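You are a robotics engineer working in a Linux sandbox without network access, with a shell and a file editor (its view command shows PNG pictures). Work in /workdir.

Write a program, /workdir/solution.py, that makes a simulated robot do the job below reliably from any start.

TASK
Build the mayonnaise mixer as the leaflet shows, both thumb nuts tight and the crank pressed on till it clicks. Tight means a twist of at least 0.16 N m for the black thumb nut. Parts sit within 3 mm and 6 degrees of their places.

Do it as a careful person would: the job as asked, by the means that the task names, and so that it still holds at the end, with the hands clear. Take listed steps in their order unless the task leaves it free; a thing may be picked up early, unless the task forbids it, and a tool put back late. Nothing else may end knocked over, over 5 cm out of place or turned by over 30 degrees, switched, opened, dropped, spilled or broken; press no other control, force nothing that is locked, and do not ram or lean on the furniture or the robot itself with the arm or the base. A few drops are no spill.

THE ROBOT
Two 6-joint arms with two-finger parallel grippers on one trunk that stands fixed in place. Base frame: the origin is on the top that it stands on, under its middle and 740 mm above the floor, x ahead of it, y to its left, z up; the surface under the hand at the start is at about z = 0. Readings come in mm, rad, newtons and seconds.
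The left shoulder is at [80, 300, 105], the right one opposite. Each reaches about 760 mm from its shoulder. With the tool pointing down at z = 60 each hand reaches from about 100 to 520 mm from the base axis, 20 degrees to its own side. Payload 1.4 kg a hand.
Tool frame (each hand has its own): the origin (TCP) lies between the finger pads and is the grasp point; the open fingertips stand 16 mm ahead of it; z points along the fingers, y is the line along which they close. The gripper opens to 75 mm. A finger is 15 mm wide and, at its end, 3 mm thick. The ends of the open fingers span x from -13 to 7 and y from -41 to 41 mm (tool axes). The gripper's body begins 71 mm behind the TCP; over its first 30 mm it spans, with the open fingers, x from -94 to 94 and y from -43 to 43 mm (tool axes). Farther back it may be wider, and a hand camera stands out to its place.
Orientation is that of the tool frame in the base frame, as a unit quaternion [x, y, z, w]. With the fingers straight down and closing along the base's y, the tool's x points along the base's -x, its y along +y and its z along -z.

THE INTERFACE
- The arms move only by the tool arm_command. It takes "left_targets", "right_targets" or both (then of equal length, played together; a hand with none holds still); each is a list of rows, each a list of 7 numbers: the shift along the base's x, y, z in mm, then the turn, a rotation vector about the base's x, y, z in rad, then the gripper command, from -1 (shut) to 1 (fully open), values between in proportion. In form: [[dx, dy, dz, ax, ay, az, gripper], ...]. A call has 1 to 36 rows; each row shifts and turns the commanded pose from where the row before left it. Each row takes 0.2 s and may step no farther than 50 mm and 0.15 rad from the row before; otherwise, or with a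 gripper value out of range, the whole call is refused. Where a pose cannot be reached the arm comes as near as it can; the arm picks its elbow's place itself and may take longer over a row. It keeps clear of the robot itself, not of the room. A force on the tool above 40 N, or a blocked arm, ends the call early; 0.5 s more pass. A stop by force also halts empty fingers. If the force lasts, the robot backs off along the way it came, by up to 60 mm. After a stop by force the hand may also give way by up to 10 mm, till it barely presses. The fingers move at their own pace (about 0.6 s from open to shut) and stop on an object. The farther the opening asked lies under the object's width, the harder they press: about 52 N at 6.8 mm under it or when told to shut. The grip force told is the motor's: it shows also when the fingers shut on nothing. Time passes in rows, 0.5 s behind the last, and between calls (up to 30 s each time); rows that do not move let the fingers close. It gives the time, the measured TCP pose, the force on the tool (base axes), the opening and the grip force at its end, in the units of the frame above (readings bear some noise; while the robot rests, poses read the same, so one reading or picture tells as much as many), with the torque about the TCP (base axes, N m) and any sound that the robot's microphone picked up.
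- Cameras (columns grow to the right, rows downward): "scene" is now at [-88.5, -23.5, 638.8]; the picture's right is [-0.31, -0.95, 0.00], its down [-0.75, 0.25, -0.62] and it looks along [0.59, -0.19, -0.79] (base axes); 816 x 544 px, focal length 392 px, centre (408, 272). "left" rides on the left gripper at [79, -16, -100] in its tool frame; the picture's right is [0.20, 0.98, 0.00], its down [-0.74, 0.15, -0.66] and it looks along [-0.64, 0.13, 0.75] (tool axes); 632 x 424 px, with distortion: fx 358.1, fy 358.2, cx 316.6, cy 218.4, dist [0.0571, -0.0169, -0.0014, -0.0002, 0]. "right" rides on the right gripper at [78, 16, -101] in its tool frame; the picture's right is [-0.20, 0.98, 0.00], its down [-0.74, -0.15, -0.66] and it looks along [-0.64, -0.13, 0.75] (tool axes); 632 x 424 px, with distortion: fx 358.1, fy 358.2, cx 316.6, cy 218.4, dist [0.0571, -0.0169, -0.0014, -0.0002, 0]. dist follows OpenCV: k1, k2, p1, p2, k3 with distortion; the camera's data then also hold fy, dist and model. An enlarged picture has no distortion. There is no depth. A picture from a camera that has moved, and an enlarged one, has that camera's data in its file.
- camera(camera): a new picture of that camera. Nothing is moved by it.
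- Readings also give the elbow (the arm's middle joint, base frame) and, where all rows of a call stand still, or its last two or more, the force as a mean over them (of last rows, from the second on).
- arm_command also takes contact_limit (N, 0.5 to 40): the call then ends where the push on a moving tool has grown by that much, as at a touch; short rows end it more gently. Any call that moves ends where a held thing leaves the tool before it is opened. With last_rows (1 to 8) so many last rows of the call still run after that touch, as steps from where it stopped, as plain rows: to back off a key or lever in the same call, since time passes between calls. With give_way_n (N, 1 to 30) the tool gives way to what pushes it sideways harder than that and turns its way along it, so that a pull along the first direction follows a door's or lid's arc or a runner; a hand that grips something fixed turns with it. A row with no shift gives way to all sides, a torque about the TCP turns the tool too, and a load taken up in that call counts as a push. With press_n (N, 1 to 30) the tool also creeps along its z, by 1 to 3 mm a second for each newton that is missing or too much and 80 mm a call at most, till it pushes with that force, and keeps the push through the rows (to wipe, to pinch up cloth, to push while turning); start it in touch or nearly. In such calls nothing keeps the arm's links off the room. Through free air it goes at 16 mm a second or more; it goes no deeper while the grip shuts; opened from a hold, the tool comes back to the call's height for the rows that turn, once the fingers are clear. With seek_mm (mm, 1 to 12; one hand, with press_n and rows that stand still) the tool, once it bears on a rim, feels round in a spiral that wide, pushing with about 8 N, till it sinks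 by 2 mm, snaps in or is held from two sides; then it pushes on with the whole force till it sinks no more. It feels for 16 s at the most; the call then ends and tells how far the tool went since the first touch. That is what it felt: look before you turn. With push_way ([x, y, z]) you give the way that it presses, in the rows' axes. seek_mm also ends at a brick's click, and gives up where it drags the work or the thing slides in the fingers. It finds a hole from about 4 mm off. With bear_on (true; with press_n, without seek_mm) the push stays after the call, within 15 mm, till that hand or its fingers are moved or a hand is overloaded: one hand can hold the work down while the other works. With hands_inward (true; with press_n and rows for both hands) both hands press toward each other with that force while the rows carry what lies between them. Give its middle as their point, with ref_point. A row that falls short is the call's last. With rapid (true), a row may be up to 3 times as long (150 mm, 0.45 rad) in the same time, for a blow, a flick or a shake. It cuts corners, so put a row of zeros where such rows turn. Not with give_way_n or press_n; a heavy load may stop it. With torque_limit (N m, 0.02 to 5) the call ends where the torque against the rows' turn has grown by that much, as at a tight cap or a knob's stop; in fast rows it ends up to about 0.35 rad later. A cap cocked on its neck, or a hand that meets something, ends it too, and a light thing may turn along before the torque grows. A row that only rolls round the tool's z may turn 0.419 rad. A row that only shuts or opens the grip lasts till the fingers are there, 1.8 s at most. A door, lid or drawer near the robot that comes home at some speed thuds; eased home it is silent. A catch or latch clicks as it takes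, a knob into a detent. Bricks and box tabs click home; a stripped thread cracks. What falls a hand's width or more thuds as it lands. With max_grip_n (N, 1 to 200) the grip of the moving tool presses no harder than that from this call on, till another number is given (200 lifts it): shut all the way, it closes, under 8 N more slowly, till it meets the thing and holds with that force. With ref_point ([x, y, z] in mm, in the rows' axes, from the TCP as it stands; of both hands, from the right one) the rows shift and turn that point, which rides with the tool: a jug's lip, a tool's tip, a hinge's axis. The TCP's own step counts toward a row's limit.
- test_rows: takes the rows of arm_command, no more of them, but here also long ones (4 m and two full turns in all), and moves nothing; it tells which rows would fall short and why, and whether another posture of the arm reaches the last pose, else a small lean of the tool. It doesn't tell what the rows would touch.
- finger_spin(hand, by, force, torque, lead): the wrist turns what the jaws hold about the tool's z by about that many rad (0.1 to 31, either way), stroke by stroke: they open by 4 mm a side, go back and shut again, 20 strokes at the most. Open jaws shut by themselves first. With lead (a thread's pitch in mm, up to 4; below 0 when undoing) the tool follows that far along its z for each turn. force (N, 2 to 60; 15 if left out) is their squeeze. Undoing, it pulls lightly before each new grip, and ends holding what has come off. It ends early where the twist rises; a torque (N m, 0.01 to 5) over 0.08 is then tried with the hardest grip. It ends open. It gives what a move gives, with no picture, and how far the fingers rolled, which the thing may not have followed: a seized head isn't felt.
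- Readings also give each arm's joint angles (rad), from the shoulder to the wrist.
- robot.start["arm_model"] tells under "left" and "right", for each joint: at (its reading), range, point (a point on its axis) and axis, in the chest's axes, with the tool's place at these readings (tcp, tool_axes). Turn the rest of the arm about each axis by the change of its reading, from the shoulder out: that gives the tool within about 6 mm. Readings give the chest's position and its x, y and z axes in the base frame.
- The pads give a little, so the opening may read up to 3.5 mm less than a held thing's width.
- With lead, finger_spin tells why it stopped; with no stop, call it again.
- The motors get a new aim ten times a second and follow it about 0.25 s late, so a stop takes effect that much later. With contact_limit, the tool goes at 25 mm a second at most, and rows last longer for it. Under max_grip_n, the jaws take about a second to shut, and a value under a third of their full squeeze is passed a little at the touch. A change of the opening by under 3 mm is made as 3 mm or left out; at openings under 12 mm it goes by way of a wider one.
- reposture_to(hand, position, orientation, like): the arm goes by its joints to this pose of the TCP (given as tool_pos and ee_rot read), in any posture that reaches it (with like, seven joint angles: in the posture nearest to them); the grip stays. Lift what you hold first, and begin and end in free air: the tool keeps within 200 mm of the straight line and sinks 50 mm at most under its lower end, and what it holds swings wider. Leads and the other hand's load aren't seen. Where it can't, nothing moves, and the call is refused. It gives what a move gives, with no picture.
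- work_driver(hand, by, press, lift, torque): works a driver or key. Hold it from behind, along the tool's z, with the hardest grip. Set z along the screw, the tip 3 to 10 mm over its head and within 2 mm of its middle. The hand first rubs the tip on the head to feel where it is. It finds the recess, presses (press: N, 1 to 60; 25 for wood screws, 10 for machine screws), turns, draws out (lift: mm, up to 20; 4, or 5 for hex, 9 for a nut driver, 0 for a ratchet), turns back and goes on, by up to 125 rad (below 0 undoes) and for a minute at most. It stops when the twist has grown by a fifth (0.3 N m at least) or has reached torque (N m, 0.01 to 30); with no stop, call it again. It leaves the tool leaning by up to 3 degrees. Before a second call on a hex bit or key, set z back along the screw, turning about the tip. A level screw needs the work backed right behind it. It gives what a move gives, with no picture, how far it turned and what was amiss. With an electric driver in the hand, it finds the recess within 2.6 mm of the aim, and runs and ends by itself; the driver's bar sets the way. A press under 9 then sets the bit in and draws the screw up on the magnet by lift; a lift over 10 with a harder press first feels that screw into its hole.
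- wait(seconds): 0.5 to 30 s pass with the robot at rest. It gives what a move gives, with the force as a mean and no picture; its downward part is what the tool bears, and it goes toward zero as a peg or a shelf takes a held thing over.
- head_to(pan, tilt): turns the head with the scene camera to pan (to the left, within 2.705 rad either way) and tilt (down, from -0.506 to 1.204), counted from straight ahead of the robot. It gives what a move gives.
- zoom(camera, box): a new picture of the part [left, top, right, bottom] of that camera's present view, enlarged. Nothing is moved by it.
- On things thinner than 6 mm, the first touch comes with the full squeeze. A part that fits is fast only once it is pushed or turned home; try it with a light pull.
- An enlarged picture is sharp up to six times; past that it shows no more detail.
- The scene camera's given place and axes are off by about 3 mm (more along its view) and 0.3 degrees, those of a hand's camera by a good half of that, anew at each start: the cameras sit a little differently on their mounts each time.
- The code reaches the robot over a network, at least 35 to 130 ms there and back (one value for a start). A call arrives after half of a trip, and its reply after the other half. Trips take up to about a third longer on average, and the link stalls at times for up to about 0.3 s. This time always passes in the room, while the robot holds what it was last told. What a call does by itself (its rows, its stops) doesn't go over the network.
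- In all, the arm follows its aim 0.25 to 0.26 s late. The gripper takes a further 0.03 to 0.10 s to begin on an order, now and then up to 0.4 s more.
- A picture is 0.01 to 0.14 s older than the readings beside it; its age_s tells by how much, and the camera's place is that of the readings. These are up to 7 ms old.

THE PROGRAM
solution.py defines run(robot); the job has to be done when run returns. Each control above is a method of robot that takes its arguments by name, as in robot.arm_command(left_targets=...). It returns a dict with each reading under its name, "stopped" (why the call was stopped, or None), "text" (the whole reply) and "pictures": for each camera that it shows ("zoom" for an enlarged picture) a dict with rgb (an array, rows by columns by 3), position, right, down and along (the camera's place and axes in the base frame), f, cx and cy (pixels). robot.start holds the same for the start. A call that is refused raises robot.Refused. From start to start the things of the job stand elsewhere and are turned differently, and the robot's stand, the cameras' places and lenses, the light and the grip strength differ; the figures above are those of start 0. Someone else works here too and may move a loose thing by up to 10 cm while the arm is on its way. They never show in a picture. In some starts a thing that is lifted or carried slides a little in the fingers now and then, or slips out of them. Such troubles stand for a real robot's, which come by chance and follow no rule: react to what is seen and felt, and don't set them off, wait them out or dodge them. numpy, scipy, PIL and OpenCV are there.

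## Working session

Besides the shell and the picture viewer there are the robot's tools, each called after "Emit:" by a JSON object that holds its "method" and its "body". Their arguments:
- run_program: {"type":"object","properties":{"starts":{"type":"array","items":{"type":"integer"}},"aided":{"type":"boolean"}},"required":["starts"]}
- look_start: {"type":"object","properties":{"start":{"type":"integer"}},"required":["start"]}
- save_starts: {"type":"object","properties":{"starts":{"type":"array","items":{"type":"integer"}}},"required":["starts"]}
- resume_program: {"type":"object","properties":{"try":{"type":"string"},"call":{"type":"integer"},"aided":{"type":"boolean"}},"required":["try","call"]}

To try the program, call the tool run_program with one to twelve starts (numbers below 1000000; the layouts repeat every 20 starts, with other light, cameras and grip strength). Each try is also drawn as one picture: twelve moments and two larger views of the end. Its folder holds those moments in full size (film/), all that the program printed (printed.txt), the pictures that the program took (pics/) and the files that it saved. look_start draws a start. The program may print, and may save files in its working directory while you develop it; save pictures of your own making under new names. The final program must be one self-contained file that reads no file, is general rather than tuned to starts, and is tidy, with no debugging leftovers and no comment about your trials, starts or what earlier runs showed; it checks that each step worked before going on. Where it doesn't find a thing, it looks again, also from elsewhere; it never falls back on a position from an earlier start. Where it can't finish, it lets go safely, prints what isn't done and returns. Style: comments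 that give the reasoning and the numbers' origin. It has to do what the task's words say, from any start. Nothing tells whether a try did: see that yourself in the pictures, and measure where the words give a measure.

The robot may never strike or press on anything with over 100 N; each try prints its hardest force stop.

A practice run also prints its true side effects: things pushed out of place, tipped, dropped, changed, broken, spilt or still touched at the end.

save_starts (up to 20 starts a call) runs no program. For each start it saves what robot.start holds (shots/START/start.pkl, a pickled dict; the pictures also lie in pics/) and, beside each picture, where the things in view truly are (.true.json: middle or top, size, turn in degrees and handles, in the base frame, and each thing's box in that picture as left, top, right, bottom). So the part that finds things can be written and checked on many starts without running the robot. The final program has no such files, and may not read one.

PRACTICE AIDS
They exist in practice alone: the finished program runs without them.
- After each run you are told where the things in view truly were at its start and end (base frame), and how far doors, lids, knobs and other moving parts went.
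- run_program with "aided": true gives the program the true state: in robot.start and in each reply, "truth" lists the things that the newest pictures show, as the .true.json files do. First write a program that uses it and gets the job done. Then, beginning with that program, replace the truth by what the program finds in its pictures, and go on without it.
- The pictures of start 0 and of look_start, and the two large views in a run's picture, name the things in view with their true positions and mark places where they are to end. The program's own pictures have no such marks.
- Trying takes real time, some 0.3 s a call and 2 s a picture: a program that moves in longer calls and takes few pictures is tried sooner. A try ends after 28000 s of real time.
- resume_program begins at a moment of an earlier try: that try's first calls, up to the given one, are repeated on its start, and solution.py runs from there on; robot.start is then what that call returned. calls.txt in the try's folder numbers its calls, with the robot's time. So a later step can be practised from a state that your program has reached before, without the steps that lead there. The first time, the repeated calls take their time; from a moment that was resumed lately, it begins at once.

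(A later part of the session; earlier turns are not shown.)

```bash
cd /workdir; head -c 29000 dev/p9_job.py
```

```text
from p8_plan import *  #DEV


# ------------------------------------------------------------------ the job

PARK = np.array([-2.4, 0.35, 1.15, 1.45, np.pi / 2, 0])     # the right arm, out of the scene camera's view
WATCH = np.array([0.11, 0.09, 1.12, 1.36, 2.57, 1.91])      # the left camera looks at the stand from its side
HEAD_TURNS = ((-0.45, 0.85), (-0.25, 0.75), (-0.65, 0.95))  # the first has the board in the picture's middle
TRIES = 8                                                   # for each part
PITCH = 1.0                                                 # mm that a nut sinks in a turn
NUT_OPENING = KINDS["nut"].holds[0][3] + 2 * SIDE_GAP
# The pads slip on a nut's ribs at 0.02 N m for each N of grip, which caps the twist at about 0.6 N m.
NUT_GRIP = 30
TIGHT = 0.28                                                # N m: the 0.16 asked for, and 0.12 for the reading's error
# What the scene camera searches: the board with a hand's width round it, and the leaflet.
WORK_PLACE = np.array([(x, y, 0) for x in (110, 580) for y in (-720, 140)]
                      + [(x, y, 150) for x in (230, 560) for y in (-500, 100)]
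                      + [(710, y, 270) for y in (-470, -40)], float)


class Job(Bench):
    """The right hand builds. The left one only holds its camera, as the parts lie beyond its reach."""

    # ---- getting about

    def travel(self, goal, opening=None, arm=None):
        """Go to that posture, and have the fingers that far open there; on the way they stay narrow."""
        arm = arm or self.arm
        if opening is not None and opening < arm.asked:
            arm.open_to(opening)
        arm.follow(eased(route(self, arm, goal)))
        if opening is not None and opening > arm.asked:
            arm.open_to(opening)

    def trim(self, body, goal, tolerance, point=np.zeros(3), yaw=False):
        """Take out what that point of the hand or its load is off to the side, with the wrist alone."""
        for _ in range(6):
            here = apply(body.T, point)
            miss, turned = apply(goal, point) - here, step_to(body.T, goal)[5] if yaw else None
            print('      trim', miss.round(1), np.degrees(step_to(body.T, goal)[3:]).round(1))  #DEV
            step = 0.8 * self.arm.wrist_step(here, miss, turned)
            if max(norm(miss[:2]), 100 * abs(turned or 0)) < tolerance or abs(step).max() < FINEST:
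                break
            self.arm.follow([self.arm.q + step], learn=0.3)

    def bring(self, body, goal, tolerance=2.0, point=np.zeros(3), yaw=False):
        """Bring the hand or its load to that pose, through free air."""
        arm = self.arm
        in_hand = inv(arm.tool.T) @ body.T
        goal = arm.forward(arm.posture(goal @ inv(in_hand))) @ in_hand
        # Friction alone makes it miss by up to 15 mm at first, and by 8 mm once its lag has been learnt.
        for allowed in (22, 12, 12, 12):
            miss = step_to(body.T, goal)
            print('      bring', miss[:3].round(1), np.degrees(miss[3:]).round(1))  #DEV
            if norm(miss[:2]) < 2.5 and abs(miss[2]) < max(tolerance, 1.5) and norm(miss[3:]) < deg(1.5):
                break
            arm.follow(arm.line(goal @ inv(in_hand)))
            if norm(step_to(body.T, goal)[:3]) > allowed:
                raise Upset("something is in the hand's way")
        self.trim(body, goal, tolerance, point, yaw)

    # ---- getting ready

    def fit_camera_to_fingers(self):
        """The camera sits a little differently each time; the open fingers in its picture tell how."""
        arm = self.arm
        fingers = [Body("finger", finger_outline(side), pose(Y * side * arm.opening / 2), arm.tool) for side in (1, -1)]
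        before = arm.camera.local  #DEV
        picture = Picture(self.robot.start["pictures"]["right"], arm.camera)
        fit([picture], fingers, {arm.camera: loose(1.7, 0.17)}, [], 12)
        print('camera', step_to(before, arm.camera.local).round(3))  #DEV

    def get_ready(self):
        arm, watcher = self.arm, self.watcher
        self.fit_camera_to_fingers()
        arm.follow(eased([arm.q, PARK]))
        for pan, tilt in HEAD_TURNS:
            self.robot.head_to(pan=pan, tilt=tilt)
            self.head.T = camera_pose(self.robot.camera(camera="scene")["pictures"]["scene"])
            picture = self.enlarged("scene", WORK_PLACE, 0.5)
            self.find_fixtures(picture)
            if self.fixtures:
                break
        else:
            raise Upset("the stand isn't to be seen")
        self.find_parts(picture, 110)
        record("survey", [picture], self.things(), self.blockers())  #DEV
        pictures = [picture]
        # Till its camera has placed it, a hand may be 25 mm off, so the first look is from high up.
        overview = pose(self.stand.T[:3, 3] + [-40, -215, 225], rot(Z * -0.7) @ rot(-Y * 0.35) @ rot(Z * 1.6) @ DOWN)
        for hand, posture, opening in ((watcher, WATCH, 3), (arm, arm.posture(overview), FULL_OPENING)):
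            for swivel in (0, 0.1, -0.1):
                self.travel(posture + swivel * np.eye(6)[0], opening, hand)
                picture = self.picture(hand.side)
                if self.place_camera(hand, picture) > 0.5:
                    break
            else:
                raise Upset(f"the {hand.side} hand's camera doesn't show the work place")
            pictures.append(picture)
            print(hand.side, self.seen(self.stand), np.degrees(hand.inverse(hand.tool.T) - hand.read).round(1))  #DEV
        # Seen from three sides, things are placed better than from one.
        free = {part: doubt_at_rest(part) for part in self.parts if part.known}
        free.update({self.head: loose(1, 0.1), watcher.tool: loose(4, 0.5), arm.tool: loose(4, 0.5)})
        free.update({self.leaflet: loose(3, 1), self.stand: loose(1, 0.01, z=0.01, yaw=0.5),
                     self.board: loose(1, 0.01, z=0.01, yaw=0.5)})
        fit(pictures, self.things(), free, self.blockers(), 8)
        record("three views", pictures, self.things(), self.blockers())  #DEV
        for hand in (watcher, arm):
            hand.learn_offset()
        print('offset', np.degrees(arm.offset).round(1))  #DEV

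    # ---- finding things again

    def take_stock(self, wanted):
        """With the arm out of the way, see where everything is now. If the wanted part doesn't
        show, the other cameras look for it."""
        self.travel(PARK)
        picture = self.enlarged("scene", WORK_PLACE, 0.5)
        self.check_fixtures(picture)
        self.check_parts(picture)
        self.find_parts(picture, 110)
        record("stock", [picture], self.things(), self.blockers())  #DEV
        if not wanted.known and norm((middle_of(wanted) - wanted.place[:3, 3])[:2]) < 60:
            # It was lost over its seat, and may have dropped into it.
            wanted.T, wanted.known = wanted.place @ up(wanted.kind.catch), True
            wanted.known = self.sight(wanted, loose(2, 3, z=6), middle_of(wanted)) and self.seen(wanted) > SURE
        spots = apply(self.board.T, list(itertools.product((-130, 0, 130), (-320, -160, 0, 160, 300), [BOARD_TOP])))
        # First where the scene camera can't see, and near where the part last was.
        covered = hidden(spots, self.head.T[:3, 3], self.blockers())
        for spot in spots[np.argsort(norm(spots - middle_of(wanted), axis=1) - 200 * covered)]:
            if wanted.known:
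                return
            posture = view_of(self, spot)
            if posture is not None:
                self.travel(posture, FULL_OPENING)
                self.look()
                picture = self.picture("right")
                self.find_parts(picture, 200)
                record("search", [picture], self.things(), self.blockers())  #DEV

    def back_off(self):
        """Draw the fingers back, or else lift them."""
        arm = self.arm
        for goal in (arm.tool.T @ up(-AWAY), up(AWAY) @ arm.tool.T, arm.tool.T @ up(-AWAY / 2)):
            if arm.room(arm.inverse(goal)) > 0:
                return arm.follow(arm.line(goal, 5), learn=0)

    def free_hand(self):
        """After an upset: put down what the fingers still hold, if there is a place for it, and get clear."""
        arm, part = self.arm, self.arm.held
        arm.aim_here()
        arm.lags = np.array([-FRICTION, FRICTION])
        if not part:
            arm.relax(opening=arm.opening + 9)
            self.back_off()
        elif arm.opening < max(arm.grip - 3, 1.5):      # it has slipped out
            self.let_go(part, None)
            part.known = False
        elif part.caught or part.guided:
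            self.let_go(part, part.bearer)
        else:
            if part.threaded or gaps(self, arm, arm.q[None], arm.opening)[2] < 10:
                arm.lift(lift_for(self, part))
            self.sight(part, loose(4, 8))
            stop = place_aside(self, part)
            if stop is not None:
                self.set_down(part, stop)

    # ---- taking a part

    def sight(self, part, doubt, point=None, guess=None):
        """Measure the part's pose anew. Returns whether it showed."""
        subjects = {part: doubt}
        if point is not None and isinstance(part.bearer, Part):
            subjects[part.bearer] = loose(0.4, 0.5, z=0.2, yaw=2 if part.bearer.kind.spins else 0.3)
        before = part.local
        T0 = part.T  #DEV
        self.look(subjects, point, guess)
        d = step_to(T0, part.T); print('      part', d[:3].round(1), np.degrees(d[3:]).round(1), 'at', middle_of(part).round(1))  #DEV
        if self.seen(part) < 0.55:
            part.local = before
        return self.seen(part) >= 0.55

    def see(self, part, doubt, point=None, guess=None):
        """The same, where the part has to be there."""
        if not self.sight(part, doubt, point, guess):
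            part.known = part is self.arm.held
            raise Upset(f"the {part.name} isn't where it was")
        if point is not None and self.seen(self.stand, unseen=1) < 0.45:
            raise Upset("the stand isn't where it was")

    def take(self, part, grasp, width):
        arm = self.arm
        print('   grasp', grasp[:3, 3].round(), (part.T @ grasp)[:3, 2].round(2), 'q', arm.inverse(part.T @ grasp).round(2))  #DEV
        self.travel(arm.posture(part.T @ grasp @ up(-BACK)), width + 2 * SIDE_GAP)
        for back, nearer in ((BACK, 22), (22, 0)):
            self.see(part, doubt_at_rest(part))
            self.bring(arm.tool, part.T @ grasp @ up(-back), 3)
            self.bring(arm.tool, part.T @ grasp @ up(-nearer), 3 if nearer else 1.5)
        part.failed.append(arm.tool.T)
        arm.open_to(0, max_grip_n=200)
        print('   opening', arm.opening, width, arm.reply['right_finger_force'])  #DEV
        if not -min(4.5, 0.8 * width) < arm.opening - width < 2.5:
            raise Upset(f"the fingers didn't close on the {part.name} as they should")
        height = lift_for(self, part)
        if not part.threaded:
            part.came_from = part.T
        part.attach(arm.tool)
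        arm.held, arm.grip = part, arm.opening
        # The jaws have pushed it to their middle.
        part.local = pose(-Y * apply(part.local, grasp[:3, 3])[1]) @ part.local
        if not part.caught:
            arm.lift(height)
        self.see(part, loose(1.5, 3))

    # ---- putting it down

    def let_go(self, part, bearer):
        arm = self.arm
        arm.relax()
        part.attach(bearer)
        arm.held = None
        arm.open_to(arm.opening + 9)
        self.back_off()

    def set_down(self, part, stop):
        """Put the part down on the board, or back where it was."""
        arm, height = self.arm, lift_for(self, Body("", part.shape, stop))
        self.travel(arm.posture(up(height + 3) @ stop @ inv(part.local)))
        for gap in (height, 4):
            self.sight(part, loose(1.5, 2))
            self.bring(part, up(gap) @ stop, 1.5)
        arm.follow(arm.line(up(stop[2, 3] - part.T[2, 3] - 1.5) @ arm.tool.T, 2), learn=0)
        self.let_go(part, None)
        part.T = settled(part, stop)

    # ---- putting it in its place

    def over_seat(self, part, height):
        """The pose at that height over the seat that is nearest to the part's own, and the point of
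        the part that is then level with the first thing that it has to go into or over."""
        seat = part.place @ up(height)
        yaw = rotvec(inv(seat) @ part.T)[2] if part.kind.spins else 0
        tilt = min(part.kind.play, key=lambda tilt: abs(rotvec(inv(seat) @ part.T)[0] - deg(tilt)))
        return (seat @ turn(Z * yaw) @ turn(X * deg(tilt)),
                Z * np.clip(part.kind.guides[0] - height, 0, part.shape.skin[:, 2].max()))

    def line_up(self, part, height):
        for _ in range(3):
            goal, point = self.over_seat(part, height)
            self.bring(part, goal, 1, point, not part.kind.spins)
            self.see(part, loose(0.7, 1), apply(part.T, point))
            goal, point = self.over_seat(part, height)
            miss = step_to(part.T @ pose(point), goal @ pose(point))
            print('    lined up?', miss[:3].round(1), np.degrees(miss[3:]).round(1))  #DEV
            if norm(miss[:2]) < 1.5 and abs(miss[2]) < 2.5 and norm(miss[3:]) < deg(1.5):
                break
        self.trim(part, goal, 0.6, point, not part.kind.spins)

    def lower(self, part, height, stride):
        """Lower the part lightly to that height, or till something bears it."""
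        arm, idle = self.arm, 0
        while part.height > height + 1 and idle < 2:
            before = part.height
            goal, point = self.over_seat(part, max(before - stride, height - 1))
            shift = apply(goal, point) - apply(part.T, point)
            arm.follow(arm.line(pose(shift) @ arm.tool.T, 2), learn=0, force=-2.0 * idle * Z)
            idle = 0 if before - part.height > 0.7 else idle + 1
            goal, point = self.over_seat(part, part.height)
            print('      lower', round(part.height, 1), (apply(goal, point) - apply(part.T, point))[:2].round(1), arm.reply['right_ft_force'])  #DEV

    def wriggle(self, part):
        """Turn the part to and fro under a light push: that frees a tight bore, and lets teeth mesh."""
        arm = self.arm
        yaws = deg([-5, -10, -15, -10, -5, 0, 5, 10, 15, 10, 5, 0])
        path = arm.inverse(np.array([part.T @ turn(Z * yaw) @ inv(part.local) for yaw in yaws]))
        path = path[(arm.room(path) > 0) & (np.min(gaps(self, arm, path, arm.opening, [part])[:2], 0) > 0)]
        if len(path):
            arm.follow(path, learn=0, force=-3 * Z)
            arm.relax()
        print('      wriggle', len(path), round(part.height, 1))  #DEV

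    def seat(self, part):
        """Thread the part over each of its guides in turn: by eye, and if that fails twice, by feel."""
        guides = part.kind.guides
        for guide, goal in zip(guides, [guide + HOVER for guide in guides[1:]] + [part.kind.catch]):
            for attempt in range(4):
                if part.height > guide - 2:
                    self.line_up(part, guide + HOVER)
                    self.lower(part, max(guide - 4, goal), 3)
                if part.height > guide - 2 and attempt > 1:
                    self.arm.seek()
                    self.see(part, loose(1.5, 2), middle_of(part))
                if part.height < guide - 2:
                    self.lower(part, goal or -1, 8)
                    if part.height > goal + 2 and part.kind.spins:
                        self.wriggle(part)
                        self.lower(part, goal or -1, 8)
                # The last bit it drops by itself, once the fingers no longer hold it askew. So does a long
                # part that has locked on its pins, which pushing or pulling off its middle only makes worse.
                if part.height < min(goal + 3.5, guide - 2) or (part.guided and not part.kind.teeth):
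                    break
                self.arm.relax()
                print('      stuck', round(part.height, 1))  #DEV
                self.arm.lift(guide + HOVER - part.height)
                self.see(part, loose(1.5, 3), middle_of(part))
            else:
                raise Upset(f"the {part.name} doesn't go in")

    def carry(self, part):
        """Carry the part over its seat."""
        arm, grasp, height = self.arm, inv(part.local), part.kind.guides[0] + ABOVE
        goals, costs = part.goals()
        costs = costs + place_costs(self, part, goals, grasp, arm.grip + 1, height, care=0)
        if not np.isfinite(costs.min()):
            raise Upset(f"the {part.name} can't be put in as it is held")
        self.travel(raised(arm, arm.posture(up(height) @ goals[costs.argmin()] @ grasp), 12))
        self.see(part, loose(1.5, 2), part.T[:3, 3])

    def see_let_go(self, part):
        """Measure a part that was let go. It straightens up, and may drop the last bit by itself."""
        part.T = self.over_seat(part, max(part.height, 0))[0] if part.kind.spins else part.T
        self.see(part, loose(3, 3), middle_of(part), {part: self.over_seat(part, part.kind.catch)[0]})
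        print('   seated', step_to(part.place, part.T).round(2), np.round(part.miss(), 2))  #DEV

    # ---- making it fast

    def press_home(self, crank):
        """Press the crank on, harder each time, till it clicks. Push fits take 30 N at most, and
        some 6 N of each push are lost to the joints' friction."""
        arm = self.arm
        for force in (12, 20, 26, 31, 36, 40):
            if arm.clicked or arm.reply["right_ft_force"][2] > 32:
                break
            arm.push(force)
            print('      push', force, round(crank.height, 1), arm.reply['right_ft_force'], arm.clicked)  #DEV
        arm.push(0)
        crank.fast = arm.clicked

    def circle_to(self, postures, end, **options):
        """Go along the stroke from wherever on it the hand is."""
        start = norm(postures - self.arm.q, axis=1).argmin()
        path = postures[start + 1:end + 1] if end > start else postures[end:max(start, end + 1)][::-1]
        self.arm.follow(path, **options)

    def grip_nut(self):
        self.arm.open_to(0, max_grip_n=NUT_GRIP)
        if abs(self.arm.opening + 2 * SIDE_GAP - NUT_OPENING) > 3.5:
            raise Upset("the fingers didn't close on the nut as they should")

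    def release_nut(self):
        self.arm.relax(opening=NUT_OPENING)
        self.arm.aim_here()                     # a torque limit shifts the robot's aim, above all where it stops

    def tighten(self, postures):
        """Turn the nut on in short steps till it is tight, and return the twist that it took. The same
        steps with open fingers first tell how much of the torque that is read is the joints' friction."""
        arm, friction = self.arm, {}
        first = max(len(postures) // 2 - 4, 0)
        self.circle_to(postures, first, learn=0.3)
        for step in range(first + 2, min(first + 7, len(postures))):
            self.circle_to(postures, step, learn=0)
            friction[step] = arm.twist
        self.circle_to(postures, first, learn=0.3)
        self.grip_nut()
        for step in friction:
            self.circle_to(postures, step, learn=0)
            twist = arm.twist - friction[step]
            print('      twist', step, round(twist, 2), friction[step], arm.reply['right_ft_force'])  #DEV
            if twist > TIGHT:
                break
        self.release_nut()
        return twist

    def screw_down(self, nut):
        """Turn the nut, stroke by stroke, till it is tight."""
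        arm = self.arm
        tools, door = longest_stroke(self, nut)
        sinks = PITCH * STROKE_STEP * (len(tools) - 1) / (2 * np.pi)       # in each stroke
        print('   stroke', len(tools), door)  #DEV
        self.travel(arm.posture(up(nut.height) @ tools[door] @ up(-AWAY)), NUT_OPENING)
        self.see(nut, loose(1, 1))
        for back in (AWAY, 0):
            self.bring(arm.tool, up(nut.height) @ tools[door] @ up(-back))
        twist = 0
        for stroke in range(int((nut.height + 4) / sinks)):
            postures = arm.inverse(up(max(nut.height - sinks, 0)) @ tools)
            self.circle_to(postures, 0, learn=0.3)
            self.grip_nut()
            # At first a light push helps the thread to take.
            self.circle_to(postures, len(tools) - 1, learn=0, force=-2.0 * (stroke < 3) * Z, torque_limit=0.2)
            resists = arm.reply["stopped"]
            print('      stroke', stroke, round(nut.height, 1), arm.twist, arm.reply['right_ft_force'], arm.reply['time_s'], resists)  #DEV
            self.release_nut()
            nut.T = up(-np.clip(nut.height, 0, sinks)) @ nut.T
            if resists:
                twist = self.tighten(postures)
            if twist > TIGHT:
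                break
            if resists or stroke % 5 == 4:
                self.see(nut, loose(1, 1))
        self.circle_to(postures, door, learn=0.3)
        self.back_off()
        if twist <= TIGHT:
            raise Upset(f"the {nut.name} doesn't get tight")
        nut.fast = True
        print(f"The {nut.name} took a twist of {twist:.2f} N m.")

    # ---- all steps

    def pick_up(self, part):
        """Get the part into the hand in a way in which it can be built in."""
        # No part is put down quite as planned, so later moves may use up the room that the first one kept in hand.
        for care in (1, 0.7, 0.5, 0.3):
            plan = plan_move(self, part, care) or plan_move(self, part, care / 3) or plan_move(self, part, 0)
            if not plan:
                raise Upset(f"the {part.name} can't be taken as it lies")
            grasp, width, stop = plan
            self.take(part, grasp, width)
            if stop is None:
                return
            self.set_down(part, stop)
            self.see(part, doubt_at_rest(part))
            part.failed.pop()
            checkpoint(self, part.name + ' again')  #DEV
        raise Upset(f"the {part.name} can't be brought to lie as it should")

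    def put_in(self, part):
        if not self.arm.held:
            self.pick_up(part)
        if part.caught:                         # from an earlier attempt: it only has to be turned the right way
            self.arm.follow(self.arm.line(part.place @ up(part.height) @ inv(part.local), 3), learn=0)
        else:
            self.carry(part)
            checkpoint(self, part.name + ' carried')  #DEV
            self.arm.clicked = False
            self.seat(part)
        if part.kind is KINDS["crank"] and not part.fast:
            self.press_home(part)
        self.let_go(part, part.bearer)
        self.see_let_go(part)

    def build_in(self, part):
        is_nut = part.kind is KINDS["nut"]
        if not part.known:
            raise Upset(f"the {part.name} isn't to be found")
        if part.threaded and not self.arm.held:         # an earlier attempt has left it there
            self.see(part, loose(2, 2), middle_of(part))
        if not (part.caught if is_nut else part.in_place and part.fast):
            self.put_in(part)
        if is_nut and part.caught:
            self.screw_down(part)
            self.see(part, loose(1.5, 1), middle_of(part))
        if not part.in_place:
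            off, askew = part.miss()
            raise Upset(f"the {part.name} is {off:.1f} mm and {np.degrees(askew):.0f} degrees off its place")
        if not part.fast:
            raise Upset(f"the {part.name} isn't fast")

    def see_to(self, part):
        """Build the part in; after an upset, put things in order and try again."""
        part.done = False
        for attempt in range(TRIES):
            checkpoint(self, part.name)  #DEV
            try:
                if attempt:
                    self.free_hand()
                if (attempt or not part.known) and not self.arm.held:
                    self.take_stock(part)
                self.build_in(part)
                part.done = True
                return
            except (Upset, self.robot.Refused) as upset:
                print(f"{part.name}: {upset}")
        raise Upset(f"the {part.name} can't be built in")

    def build(self):
        for part in self.parts:
            if part.done: continue  #DEV
            self.see_to(part)
        # The crank turns at a touch, so it is looked at once more when the hand has left.
        self.travel(PARK)
        self.see_to(next(part for part in self.parts if part.kind is KINDS["crank"]))

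    def withdraw(self):
        """Leave with empty hands, clear of the work."""
        arm = self.arm
        steps = [self.free_hand, lambda: arm.held and self.let_go(arm.held, None), lambda: self.travel(PARK)]
        for step in steps[-1:] if all(part.done for part in self.parts) else steps:
            try:
                step()
            except (Upset, self.robot.Refused) as upset:
                print(f"On leaving: {upset}")


def run(robot):
    job = Job(robot)
    try:
        job.get_ready()
        job.build()
    except (Upset, robot.Refused) as upset:
        print(f"Stopping: {upset}")
    job.withdraw()
    left = [part.name for part in job.parts if not part.done]
    print(f"Not built in: {', '.join(left)}." if left else "The mixer is built.")
```

```bash
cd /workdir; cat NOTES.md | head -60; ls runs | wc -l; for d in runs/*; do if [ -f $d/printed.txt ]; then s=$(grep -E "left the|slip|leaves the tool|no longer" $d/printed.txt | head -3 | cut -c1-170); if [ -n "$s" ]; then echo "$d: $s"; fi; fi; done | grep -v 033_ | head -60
```

```text
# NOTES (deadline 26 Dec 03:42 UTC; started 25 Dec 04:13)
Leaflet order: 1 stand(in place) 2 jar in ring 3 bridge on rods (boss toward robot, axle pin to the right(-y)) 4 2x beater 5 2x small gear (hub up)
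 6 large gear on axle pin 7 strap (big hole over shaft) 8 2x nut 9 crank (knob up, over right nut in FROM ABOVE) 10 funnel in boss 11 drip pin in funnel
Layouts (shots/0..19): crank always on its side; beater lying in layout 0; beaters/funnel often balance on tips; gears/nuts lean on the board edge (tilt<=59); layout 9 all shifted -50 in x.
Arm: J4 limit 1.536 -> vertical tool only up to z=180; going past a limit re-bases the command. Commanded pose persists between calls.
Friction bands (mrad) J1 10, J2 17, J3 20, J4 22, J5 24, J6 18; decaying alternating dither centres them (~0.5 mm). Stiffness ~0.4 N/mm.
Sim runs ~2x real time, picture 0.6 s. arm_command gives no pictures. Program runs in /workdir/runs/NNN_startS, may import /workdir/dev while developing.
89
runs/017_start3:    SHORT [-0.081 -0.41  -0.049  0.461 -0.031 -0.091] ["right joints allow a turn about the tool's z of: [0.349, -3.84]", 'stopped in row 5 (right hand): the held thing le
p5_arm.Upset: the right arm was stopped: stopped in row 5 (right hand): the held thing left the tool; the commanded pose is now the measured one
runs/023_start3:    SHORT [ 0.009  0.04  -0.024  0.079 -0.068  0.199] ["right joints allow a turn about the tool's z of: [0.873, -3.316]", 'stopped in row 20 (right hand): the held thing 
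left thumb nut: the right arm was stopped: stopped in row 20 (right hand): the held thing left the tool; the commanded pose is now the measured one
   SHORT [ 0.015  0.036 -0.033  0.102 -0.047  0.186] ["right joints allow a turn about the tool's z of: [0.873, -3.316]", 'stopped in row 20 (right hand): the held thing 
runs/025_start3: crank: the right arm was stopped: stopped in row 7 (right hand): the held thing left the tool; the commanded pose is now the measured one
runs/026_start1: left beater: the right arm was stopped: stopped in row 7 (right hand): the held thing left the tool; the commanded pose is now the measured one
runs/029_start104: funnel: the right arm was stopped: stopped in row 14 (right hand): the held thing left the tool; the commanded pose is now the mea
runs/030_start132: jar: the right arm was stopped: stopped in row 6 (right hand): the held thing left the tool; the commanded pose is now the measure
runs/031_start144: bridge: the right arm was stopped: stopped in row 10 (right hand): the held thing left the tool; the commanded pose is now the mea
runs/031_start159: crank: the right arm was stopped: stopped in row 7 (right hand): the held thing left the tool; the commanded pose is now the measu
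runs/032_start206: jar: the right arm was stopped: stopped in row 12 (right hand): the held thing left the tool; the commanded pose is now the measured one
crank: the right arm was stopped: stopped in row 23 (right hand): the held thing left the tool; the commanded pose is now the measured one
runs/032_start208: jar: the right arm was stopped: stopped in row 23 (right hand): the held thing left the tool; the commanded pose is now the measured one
```

```bash
cd /workdir; cat dev/run_drop.py; cat /tmp/drops.py; ls runs/033_start312; cat dev/devlog.py | head -120
```

```text
"""practice only: lets each chosen part fall once in mid-carry, to try the recovery"""
import sys; sys.path.insert(0,'/workdir/dev')
from p9_job import *
import p9_job, devlog, pickle, traceback, re, time, os
np.set_printoptions(linewidth=200,suppress=True,precision=3)
p9_job.TRIES=4
class Dropper(devlog.Counting):
    job=None; todo=set(); rng=None
    def arm_command(s,**k):
        f=devlog.Counting.__getattr__(s,'arm_command'); job=s.job; rows=k.get('right_targets')
        part=job and job.arm.held
        if part and rows and len(rows)>10 and part.name in s.todo and any(x.name=='carry' for x in traceback.extract_stack()):
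            s.todo.discard(part.name); n=int(s.rng.integers(4,min(len(rows)-2,24)))
            rows=[list(r) for r in rows[:n+2]]
            for r in rows[n-1:]: r[6]=min(1,2*(job.arm.opening+12)/75-1)
            r=f(right_targets=rows); job.arm.take(r)
            print(f'DROP {part.name}: row {n} from',middle_of(part).round())
            r=dict(f(right_targets=[[0,0,0,0,0,0,-1]]*4)); r['stopped']='dropped'
            return r
        return f(**k)
def run(robot):
    robot=Dropper(robot); out=sys.stdout; sys.stdout=open('log.txt','w',buffering=1)
    seed=int(re.search(r'start(\d+)',os.getcwd()).group(1)); robot.rng=np.random.default_rng(seed)
    try:
        job=Job(robot); job.get_ready(); robot.job=job
        parts=job.parts[:7] if seed%2==0 else job.parts
        robot.todo={p.name for p in (parts if seed%2==0 else parts[7:])}
        for p in parts:
            if (isinstance(p.bearer,Part) and not p.bearer.done) or ('nut' in p.name and not job.parts[7].done): continue
            try: job.see_to(p); print(f'OK {p.name}: ')
            except Upset as u:
                print('FAILED:',u)
                try:
                    job.free_hand()
                    if job.arm.held: job.let_go(job.arm.held,None)
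                except Upset as u: print('free:',u)
                p.done=False
        job.withdraw()
    except Exception: traceback.print_exc(file=sys.stdout)
    sys.stdout=out
    print(' '.join(l[:100].strip()+';' for l in open('log.txt') if re.match(r'FAILED|Traceback|\w+Error',l)))
    devlog.save(); pickle.dump(robot.truth,open('truth.pkl','wb'))
"""drops.py RUNPREFIX names -> sheet of landing places"""
import sys,glob,re,pickle,cv2,numpy as np,os
sys.path.insert(0,'/workdir/dev')
from vl import *
TN={'jar':'mixer jar','bridge':'mixer bridge','strap':'gear strap','funnel':'oil funnel','drip pin':'drip pin','crank':'mixer crank','thumb nut':'black thumb nut','small gear':'small gear','large gear':'large gear','beater':'wire beater'}
ims=[]
for d in sorted(glob.glob(f'/workdir/runs/{sys.argv[1]}_*')):
    L=open(d+'/log.txt').read().splitlines(); truth=pickle.load(open(d+'/truth.pkl','rb')); last=0; call=0
    for i,l in enumerate(L):
        m=re.match(r'\s+look (\d+)',l)
        if m: last=int(m.group(1))
        m=re.match(r'== .* call (\d+)',l)
        if m: call=int(m.group(1))
        m=re.match(r'DROP ([a-z ]+):',l)
        if m and any(k in m.group(1) for k in sys.argv[2].split(',')):
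            kind=re.sub('left |right ','',m.group(1))
            n=min(int(os.path.basename(f)[:3]) for f in glob.glob(d+'/looks/*_stock.pkl') if int(os.path.basename(f)[:3])>last)
            c2=next((int(re.search(r'call (\d+)',x).group(1)) for x in L[i:] if x.startswith('== ')),10**6)
            ks=[k for k in sorted(truth) if k>call]; 
            run=[k for k in ks if k+1 in truth and k+2 in truth and k+3 in truth and k+4 in truth][0]
            ts={tuple(t['centre']):t for k in range(run,run+12) for t in truth.get(k,[]) if t['name']==TN[kind]}
            ok=any(x.startswith('OK '+m.group(1)) for x in L[i:])
            print(d[-3:],m.group(1),'stock',n,'OK' if ok else 'FAIL',[(t['centre'],t['yaw'],t.get('tilt'),t['foot_top_z']) for t in ts.values()])
            if ok and 'all' not in sys.argv: continue
            dd,allb,bodies,arms,pics=load(os.path.basename(d),n); p=pics[0]
            c=next((t['centre'] for t in ts.values() if t['centre'][2]<150),allb['stand'].T[:3,3])
            u,v=p.project(np.array(c,float)).astype(int); h=int((150 if kind in('bridge','strap') else 90)/p.pixel(np.array(c,float)))
            im=np.pad(p.rgb,((h,h),(h,h),(0,0)))[v+h-int(h*.7):v+h+int(h*.7),u:u+2*h]
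            ims.append(cv2.putText(cv2.resize(im,(460,322)),f'{d[-3:]} {kind} {n}',(5,20),0,.6,(255,255,0),2))
sheet(ims,'/tmp/s.jpg',4,None)
calls.pkl
calls.txt
film
film.png
log.txt
looks
pics
printed.txt
solution.py
truth.pkl
"""development only: logs"""
import pickle, os, time, numpy as np, cv2
ON=[True]; N=[0]; T0=time.time(); CALLS=[]
def trace(arm,rows,aim,options):
    r=arm.reply; s=arm.side
    CALLS.append(dict(t=r['time_s'],n=len(rows),aim=np.array(aim),read=arm.read.copy(),lags=arm.lags.copy(),F=r[s+'_ft_force'],M=r[s+'_torque'],opening=arm.opening,T=arm.tool.T,text=r['text'][:0],stopped=r['stopped']))
    extra=[l for l in r['text'].splitlines() if any(w in l.lower() for w in('sound','click','thud','crack','hear'))]
    if abs(aim-arm.read).max()>.07 and len(rows)<36: print('   SHORT',(aim-arm.read).round(3),[l for l in r['text'].splitlines() if not l.startswith(('left_','right_','chest','head','time_s'))])
    if extra: print('   SOUND',extra)
def record(tag,pictures,bodies,blockers):
    if not ON[0]: return
    from dbg import overlay
    os.makedirs('looks',exist_ok=True); N[0]+=1
    data=dict(tag=tag,pictures=[dict(jpg=cv2.imencode('.jpg',p.rgb,[cv2.IMWRITE_JPEG_QUALITY,97])[1],f=p.f,centre=p.centre,T=p.camera.T,cam=p.camera.name) for p in pictures],
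              bodies={b.name:b.T for b in bodies},arm=[(b.T,b.shape.balls) for b in blockers if b.name.endswith(' arm')])
    pickle.dump(data,open('looks/%03d_%s.pkl'%(N[0],tag.replace(' ','_')),'wb'))
    return N[0]
def save(): pickle.dump(CALLS,open('calls.pkl','wb'))
class Counting:
    """wraps the robot: counts calls, for resume_program"""
    def __init__(s,robot): s._r=robot; s.start=robot.start; s.Refused=robot.Refused; s.n=0; s.last=robot.start; s.truth={}
    def __getattr__(s,name):
        f=getattr(s._r,name)
        def call(**k):
            s.n+=1; r=f(**k); s.last=r if 'time_s' in r else s.last
            for t in r.get('truth') or []: s.truth.setdefault(s.n,[]).append(t)
            return r
        return call
def _shared(robot):
    from p4_parts import KINDS
    d={'robot':robot}
    for k,v in KINDS.items(): d['kind '+k]=v; d['shape '+k]=v.shape
    return d
def checkpoint(job,name):
    robot=job.robot; ids={id(v):k for k,v in _shared(robot).items()}
    class P(pickle.Pickler):
        def persistent_id(s,o): return ids.get(id(o))
    job.arm.take(robot.wait(seconds=0.5))
    for a in (job.arm,job.watcher): a.reply={k:v for k,v in dict(a.reply).items() if k!='pictures'}
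    os.makedirs('/workdir/states',exist_ok=True)
    key=state_key(robot.last)
    with open('/workdir/states/%s.pkl'%key,'wb') as f: P(f).dump((job,robot.n))
    print('== %s  call %d  t %.0f  real %.0f'%(name,robot.n,robot.last['time_s'],time.time()-T0),flush=True)
def state_key(r): return '%.1f_%.0f'%(r['time_s'],1000*r['left_joint angles'][1])
def restore(robot):
    import glob
    sh=_shared(robot)
    class U(pickle.Unpickler):
        def persistent_load(s,k): return sh[k]
    t=robot.start['time_s']; fs=glob.glob('/workdir/states/*.pkl')
    def cost(f):
        a,b=os.path.basename(f)[:-4].split('_'); return abs(float(a)-t)+abs(float(b)-1000*robot.start['left_joint angles'][1])
    f=min(fs,key=cost); print('restoring',f,cost(f))
    job,robot.n=U(open(f,'rb')).load(); print('joint mismatch',(job.arm.read-np.delete(robot.start['right_joint angles'],2)).round(3))
    for a in (job.arm,job.watcher):
        if hasattr(a,'fixes'):
            from p5_arm import links,SHOULDERS,deg
            read,T=a.read,a.tool.T; a.error,a.unsure=np.zeros(9),np.diag(np.r_[deg([1,1,1,4,4,4]),20,20,20]**2)
            for q,o in a.fixes: a.read=q; a.tool.T=links(q+o,SHOULDERS[a.side])[3]; a.learn_offset()
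            a.read=read; a.tool.T=T; a.learn_offset(); del a.fixes; print(a.error)
    from p4_parts import parts_in_order
    for p,new in zip(job.parts,parts_in_order(job.stand)): p.seat=new.seat; p.__dict__.update({k:v for k,v in new.__dict__.items() if k not in p.__dict__})
    job.arm.__dict__.setdefault("grip",job.arm.opening); job.arm.__dict__.setdefault("clicked",False)
    job.arm.take(robot.start); return job
```

```bash
cd /workdir; cat dev/vl.py /tmp/tsurvey.py /tmp/ed.py; cat dev/dbg.py; python /tmp/drops.py 033 jar,bridge,strap,funnel,nut,pin,crank | cut -c1-200
```

```text
"""view looks: vl.py RUN n1,n2,.. [width]  -> /tmp/s.jpg"""
import sys,glob; sys.path.insert(0,'/workdir/dev')
from dbg import *
from p9_job import *
class R: pass
def load(run,n):
    f=glob.glob(f'/workdir/runs/{run if "_" in str(run) else "%03d_*"%int(run)}/looks/{int(n):03d}_*.pkl')[0]; d=pickle.load(open(f,'rb'))
    r=R(); r.start=pickle.load(open('/workdir/shots/0/start.pkl','rb')); b=Job(r)
    allb={x.name:x for x in [b.stand,b.foot,b.board,b.rack,b.leaflet,b.rests,b.room]+b.parts}
    bodies=[]
    for k,T in d['bodies'].items(): allb[k].parent=None
    for k,T in d['bodies'].items(): allb[k].T=T; bodies.append(allb[k])
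    arms=[Body('arm',Shape().beads(bl),T,grow=1) for T,bl in d['arm']]
    pics=[Picture(dict(rgb=cv2.imdecode(p['jpg'],1),f=p['f'],cx=p['centre'][0]+.5,cy=p['centre'][1]+.5),Body(p['cam'],T=p['T'])) for p in d['pictures']]
    return d,allb,bodies,arms,pics
if __name__=='__main__':
    ims=[]; raw='raw' in sys.argv
    for n in sys.argv[2].split(','):
        n,_,which=n.partition(':')
        d,allb,bodies,arms,pics=load(sys.argv[1],n)
        for i,p in enumerate(pics):
            if not which or str(i) in which: ims.append(cv2.putText(p.rgb.copy() if raw else overlay(p,bodies,bodies+arms,spacing=5),f'{n} {d["tag"]}',(5,20),0,.6,(255,255,0),2))
    sheet(ims,'/tmp/s.jpg',int(sys.argv[3]) if len(sys.argv)>3 else 2,int(sys.argv[4]) if len(sys.argv)>4 and sys.argv[4].isdigit() else None)
"""re-run find_parts on recorded surveys; compare with the truth"""
import sys; sys.path.insert(0,'/workdir/dev')
from vl import *
import io,contextlib,time,re
for run in sys.argv[1:]:
    d,allb,bodies,arms,pics=load(run,1)
    r=R(); r.start=pickle.load(open('/workdir/shots/0/start.pkl','rb')); b=Job(r)
    for x in (b.board,b.stand,b.leaflet): x.T=d['bodies'][x.name]
    b.fixtures=[b.stand,b.foot,b.board,b.rack,b.leaflet,b.rests,b.room]; b.blockers=lambda:b.things()+arms
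    o=io.StringIO(); t=time.time()
    with contextlib.redirect_stdout(o): b.find_parts(pics[0],110)
    tr=pickle.load(open(f'/workdir/runs/{run}/truth.pkl','rb')); T=[x for n in sorted(tr) if n<20 for x in tr[n]]
    errs={p.name:round(min(norm(middle_of(p)-x['centre']) for x in T if p.name.split()[-1] in x['name']),1) for p in b.parts if p.known}
    print(run[-3:],'%.0fs'%(time.time()-t),'missing',[p.name for p in b.parts if not p.known],'far',{k:float(v) for k,v in errs.items() if v>8},' '.join(re.sub(r'\s+',' ',l)[6:] for l in o.getvalue().splitlines() if 'gear' in l),flush=True)
def sub(f,a,b,n=1):
    f='/workdir/dev/'+f
    s=open(f).read(); assert s.count(a)>=1,(f,a); open(f,'w').write(s.replace(a,b) if n==0 else s.replace(a,b,n))
def between(f,a,b,new):
    f='/workdir/dev/'+f
    s=open(f).read(); i=s.index(a); j=s.index(b,i) if b else len(s); open(f,'w').write(s[:i]+new+s[j:])
from p2_vision import *
from sheet import sheet
import pickle
np.set_printoptions(linewidth=200,suppress=True,precision=3)
def undist(P):
    if 'dist' not in P: return P
    K=np.array([[P['f'],0,P['cx']-.5],[0,P['fy'],P['cy']-.5],[0,0,1]]); K2=K.copy(); K2[1,1]=P['f']
    Q=dict(P); Q['rgb']=cv2.undistort(P['rgb'],K,np.array(P['dist'],float),None,K2); return Q
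def overlay(pic,bodies,blockers=None,scale=1,crop=None,spacing=3):
    im=cv2.resize(pic.rgb,None,fx=scale,fy=scale,interpolation=cv2.INTER_CUBIC)
    for b in bodies:
        e=visible_edges(b,pic,bodies if blockers is None else blockers,spacing)
        if len(e):
            for u in (pic.project(apply(b.T,e[:,:3]))+.5)*scale-.5:
                cv2.circle(im,tuple(int(round(x*16)) for x in u),10,(255,0,255),-1,cv2.LINE_AA,4)
    if crop is not None: x0,y0,x1,y1=[max(int(c*scale),0) for c in crop]; im=im[y0:y1,x0:x1]
    return im
def ground(pic,uv,z):
    d=pic.ray(uv); e=pic.camera.T[:3,3]; return e+d*(z-e[2])/d[2]
312 jar stock 6 OK [([488.0, 15.0, 65.0], -89.0, 0, [12.0, 117.0]), ([488.0, 16.0, 65.0], -89.0, 0, [12.0, 118.0])]
312 bridge stock 16 FAIL [([499.0, -231.0, 26.0], -93.0, 0, [12.0, 40.0]), ([499.0, -232.0, 26.0], -93.0, 0, [12.0, 40.0]), ([495.0, -233.0, 35.0], -93.0, 2, [19.0, 51.0]), ([496.0, -233.0, 43.0], -93
313 strap stock 52 FAIL [([425.0, -245.0, 23.0], -90.0, 0, [20.0, 26.0]), ([426.0, -245.0, 23.0], -90.0, 0, [20.0, 26.0]), ([423.0, -245.0, 38.0], -90.0, 1, [35.0, 41.0])]
313 crank stock 74 OK [([448.0, -17.0, 31.0], -151.0, 0, [12.0, 49.0]), ([447.0, -19.0, 45.0], -151.0, 1, [26.0, 64.0]), ([447.0, -18.0, 48.0], -151.0, 1, [29.0, 67.0])]
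313 funnel stock 109 OK [([470.0, -543.0, 49.0], 53.0, 0, [12.0, 85.0]), ([470.0, -544.0, 49.0], 53.0, 1, [11.0, 86.0]), ([468.0, -543.0, 64.0], 53.0, 2, [27.0, 101.0])]
313 drip pin stock 121 OK [([502.0, -479.0, 50.0], -91.0, 5, [11.0, 89.0]), ([501.0, -478.0, 97.0], -91.0, 5, [58.0, 136.0]), ([503.0, -479.0, 104.0], -91.0, 4, [65.0, 143.0])]
314 jar stock 6 OK [([440.0, 23.0, 65.0], 127.0, 0, [12.0, 117.0]), ([440.0, 24.0, 65.0], 127.0, 1, [12.0, 118.0]), ([438.0, 24.0, 77.0], 127.0, 1, [23.0, 131.0]), ([437.0, 23.0, 87.0], 127.0, 1, [32.
314 bridge stock 18 FAIL [([499.0, -245.0, 26.0], -90.0, 0, [12.0, 40.0])]
315 strap stock 53 OK [([425.0, -245.0, 23.0], -90.0, 0, [20.0, 26.0]), ([424.0, -243.0, 38.0], -90.0, 1, [35.0, 42.0]), ([412.0, -253.0, 23.0], -90.0, 180, [20.0, 26.0])]
315 left thumb nut stock 67 FAIL [([272.0, -604.0, 12.0], -122.0, 57, [-6.0, 31.0]), ([337.0, -522.0, 20.0], 124.0, 0, [12.0, 28.0]), ([338.0, -523.0, 37.0], 124.0, 0, [29.0, 45.0]), ([397.0, -317.0, 
315 right thumb nut stock 82 FAIL [([272.0, -604.0, 12.0], -122.0, 57, [-6.0, 31.0]), ([397.0, -317.0, 25.0], 28.0, 157, [10.0, 39.0])]
315 crank stock 104 OK [([441.0, -9.0, 31.0], 31.0, 0, [12.0, 49.0]), ([441.0, -8.0, 31.0], 31.0, 0, [12.0, 49.0])]
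315 funnel stock 128 OK [([513.0, -557.0, 49.0], -36.0, 0, [12.0, 85.0]), ([513.0, -558.0, 49.0], -36.0, 0, [12.0, 85.0]), ([512.0, -558.0, 96.0], -36.0, 0, [59.0, 132.0]), ([513.0, -559.0, 102.0], -3
315 drip pin stock 138 OK [([500.0, -480.0, 50.0], -90.0, 0, [12.0, 88.0]), ([499.0, -479.0, 94.0], -90.0, 1, [56.0, 132.0]), ([500.0, -479.0, 102.0], -90.0, 0, [64.0, 140.0]), ([485.0, -387.0, 19.0],
316 jar stock 6 OK [([412.0, 11.0, 65.0], 147.0, 0, [12.0, 117.0]), ([413.0, 11.0, 65.0], 147.0, 0, [12.0, 117.0])]
316 bridge stock 16 FAIL [([499.0, -245.0, 26.0], -90.0, 0, [12.0, 40.0]), ([500.0, -245.0, 26.0], -90.0, 0, [12.0, 40.0]), ([492.0, -246.0, 31.0], -90.0, 2, [16.0, 47.0])]
317 strap stock 55 OK [([425.0, -245.0, 23.0], -90.0, 0, [20.0, 26.0]), ([426.0, -245.0, 23.0], -90.0, 0, [20.0, 26.0]), ([423.0, -245.0, 35.0], -90.0, 1, [32.0, 39.0]), ([424.0, -246.0, 41.0], -90.0,
317 left thumb nut stock 69 OK [([191.0, -422.0, 8.0], 72.0, 0, [0.0, 16.0]), ([334.0, -524.0, 20.0], 108.0, 0, [12.0, 28.0]), ([335.0, -523.0, 20.0], 108.0, 0, [12.0, 28.0]), ([336.0, -524.0, 35.0], 
317 right thumb nut stock 87 OK [([191.0, -422.0, 8.0], 72.0, 2, [0.0, 17.0]), ([305.0, -160.0, 182.0], -95.0, 0, [174.0, 190.0]), ([190.0, -422.0, 25.0], 72.0, 1, [16.0, 33.0]), ([392.0, -476.0, 25.0
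317 crank stock 114 OK [([308.0, -530.0, 31.0], -58.0, 0, [12.0, 49.0]), ([306.0, -528.0, 45.0], -58.0, 1, [26.0, 64.0]), ([367.0, -494.0, 31.0], -35.0, 0, [12.0, 49.0])]
317 funnel stock 124 FAIL [([500.0, -555.0, 49.0], -90.0, 0, [12.0, 85.0]), ([500.0, -556.0, 49.0], -90.0, 1, [11.0, 86.0]), ([499.0, -555.0, 95.0], -90.0, 2, [57.0, 132.0]), ([500.0, -556.0, 102.0], 
318 jar stock 6 OK [([520.0, 37.0, 65.0], -79.0, 0, [12.0, 117.0]), ([519.0, 37.0, 66.0], -78.0, 1, [12.0, 119.0])]
318 bridge stock 16 FAIL [([499.0, -245.0, 26.0], -90.0, 0, [12.0, 40.0]), ([500.0, -245.0, 26.0], -90.0, 0, [12.0, 40.0]), ([492.0, -246.0, 34.0], -90.0, 2, [18.0, 49.0]), ([492.0, -246.0, 40.0], -90
319 strap stock 56 FAIL [([425.0, -245.0, 23.0], -90.0, 0, [20.0, 26.0]), ([427.0, -245.0, 23.0], -90.0, 0, [20.0, 26.0]), ([424.0, -246.0, 36.0], -90.0, 1, [31.0, 41.0]), ([424.0, -246.0, 39.0], -90.
319 crank stock 76 OK [([447.0, -19.0, 31.0], -150.0, 0, [12.0, 49.0]), ([447.0, -20.0, 31.0], -150.0, 0, [12.0, 49.0]), ([447.0, -21.0, 31.0], -148.0, 2, [12.0, 50.0]), ([446.0, -21.0, 46.0], -148.0,
319 funnel stock 86 FAIL [([442.0, -498.0, 49.0], -172.0, 0, [12.0, 85.0]), ([438.0, -496.0, 61.0], -172.0, 1, [24.0, 98.0]), ([440.0, -497.0, 65.0], -172.0, 1, [28.0, 102.0]), ([440.0, -496.0, 65.0],
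320 jar stock 6 OK [([424.0, -22.0, 65.0], 27.0, 0, [12.0, 117.0]), ([427.0, -21.0, 65.0], 25.0, 1, [12.0, 118.0]), ([424.0, -23.0, 76.0], 25.0, 1, [23.0, 130.0]), ([424.0, -22.0, 83.0], 25.0, 1, [29.
320 bridge stock 16 FAIL [([500.0, -246.0, 26.0], -90.0, 0, [12.0, 40.0]), ([501.0, -246.0, 26.0], -90.0, 0, [12.0, 40.0]), ([493.0, -247.0, 33.0], -90.0, 2, [18.0, 49.0]), ([492.0, -246.0, 39.0], -90
321 strap stock 52 FAIL [([425.0, -245.0, 23.0], -90.0, 0, [20.0, 26.0]), ([426.0, -245.0, 23.0], -90.0, 0, [20.0, 26.0]), ([425.0, -244.0, 37.0], -90.0, 0, [34.0, 41.0]), ([416.0, -247.0, 23.0], -91.
321 crank stock 70 OK [([448.0, -13.0, 31.0], -93.0, 0, [12.0, 49.0]), ([448.0, -14.0, 31.0], -93.0, 0, [12.0, 49.0])]
321 funnel stock 100 OK [([446.0, -522.0, 49.0], 116.0, 0, [12.0, 85.0]), ([446.0, -523.0, 49.0], 116.0, 0, [12.0, 85.0]), ([445.0, -522.0, 62.0], 116.0, 1, [25.0, 99.0]), ([446.0, -522.0, 67.0], 116.
321 drip pin stock 111 FAIL [([500.0, -480.0, 50.0], -90.0, 0, [12.0, 88.0]), ([500.0, -480.0, 95.0], -90.0, 1, [57.0, 134.0]), ([500.0, -480.0, 98.0], -90.0, 1, [60.0, 136.0])]
322 jar stock 6 OK [([469.0, 35.0, 65.0], -115.0, 0, [12.0, 117.0]), ([467.0, 36.0, 65.0], -116.0, 1, [12.0, 119.0]), ([463.0, 33.0, 74.0], -116.0, 2, [20.0, 128.0]), ([463.0, 33.0, 84.0], -116.0, 2, 
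322 bridge stock 16 FAIL [([499.0, -245.0, 26.0], -90.0, 0, [12.0, 40.0]), ([492.0, -243.0, 32.0], -90.0, 2, [17.0, 48.0]), ([492.0, -243.0, 37.0], -90.0, 2, [21.0, 53.0])]
323 strap stock 56 FAIL [([425.0, -245.0, 23.0], -90.0, 0, [20.0, 26.0]), ([422.0, -244.0, 36.0], -90.0, 1, [32.0, 39.0]), ([422.0, -244.0, 38.0], -90.0, 1, [35.0, 42.0]), ([305.0, -256.0, 171.0], -90
323 crank stock 152 OK [([440.0, -13.0, 31.0], 62.0, 0, [12.0, 49.0]), ([441.0, -12.0, 31.0], 62.0, 0, [12.0, 49.0]), ([441.0, -11.0, 48.0], 62.0, 0, [29.0, 67.0]), ([447.0, -87.0, 31.0], 31.0, 0, [12
323 funnel stock 187 FAIL [([435.0, -518.0, 49.0], 32.0, 0, [12.0, 85.0]), ([435.0, -518.0, 48.0], 32.0, 0, [12.0, 85.0])]
```

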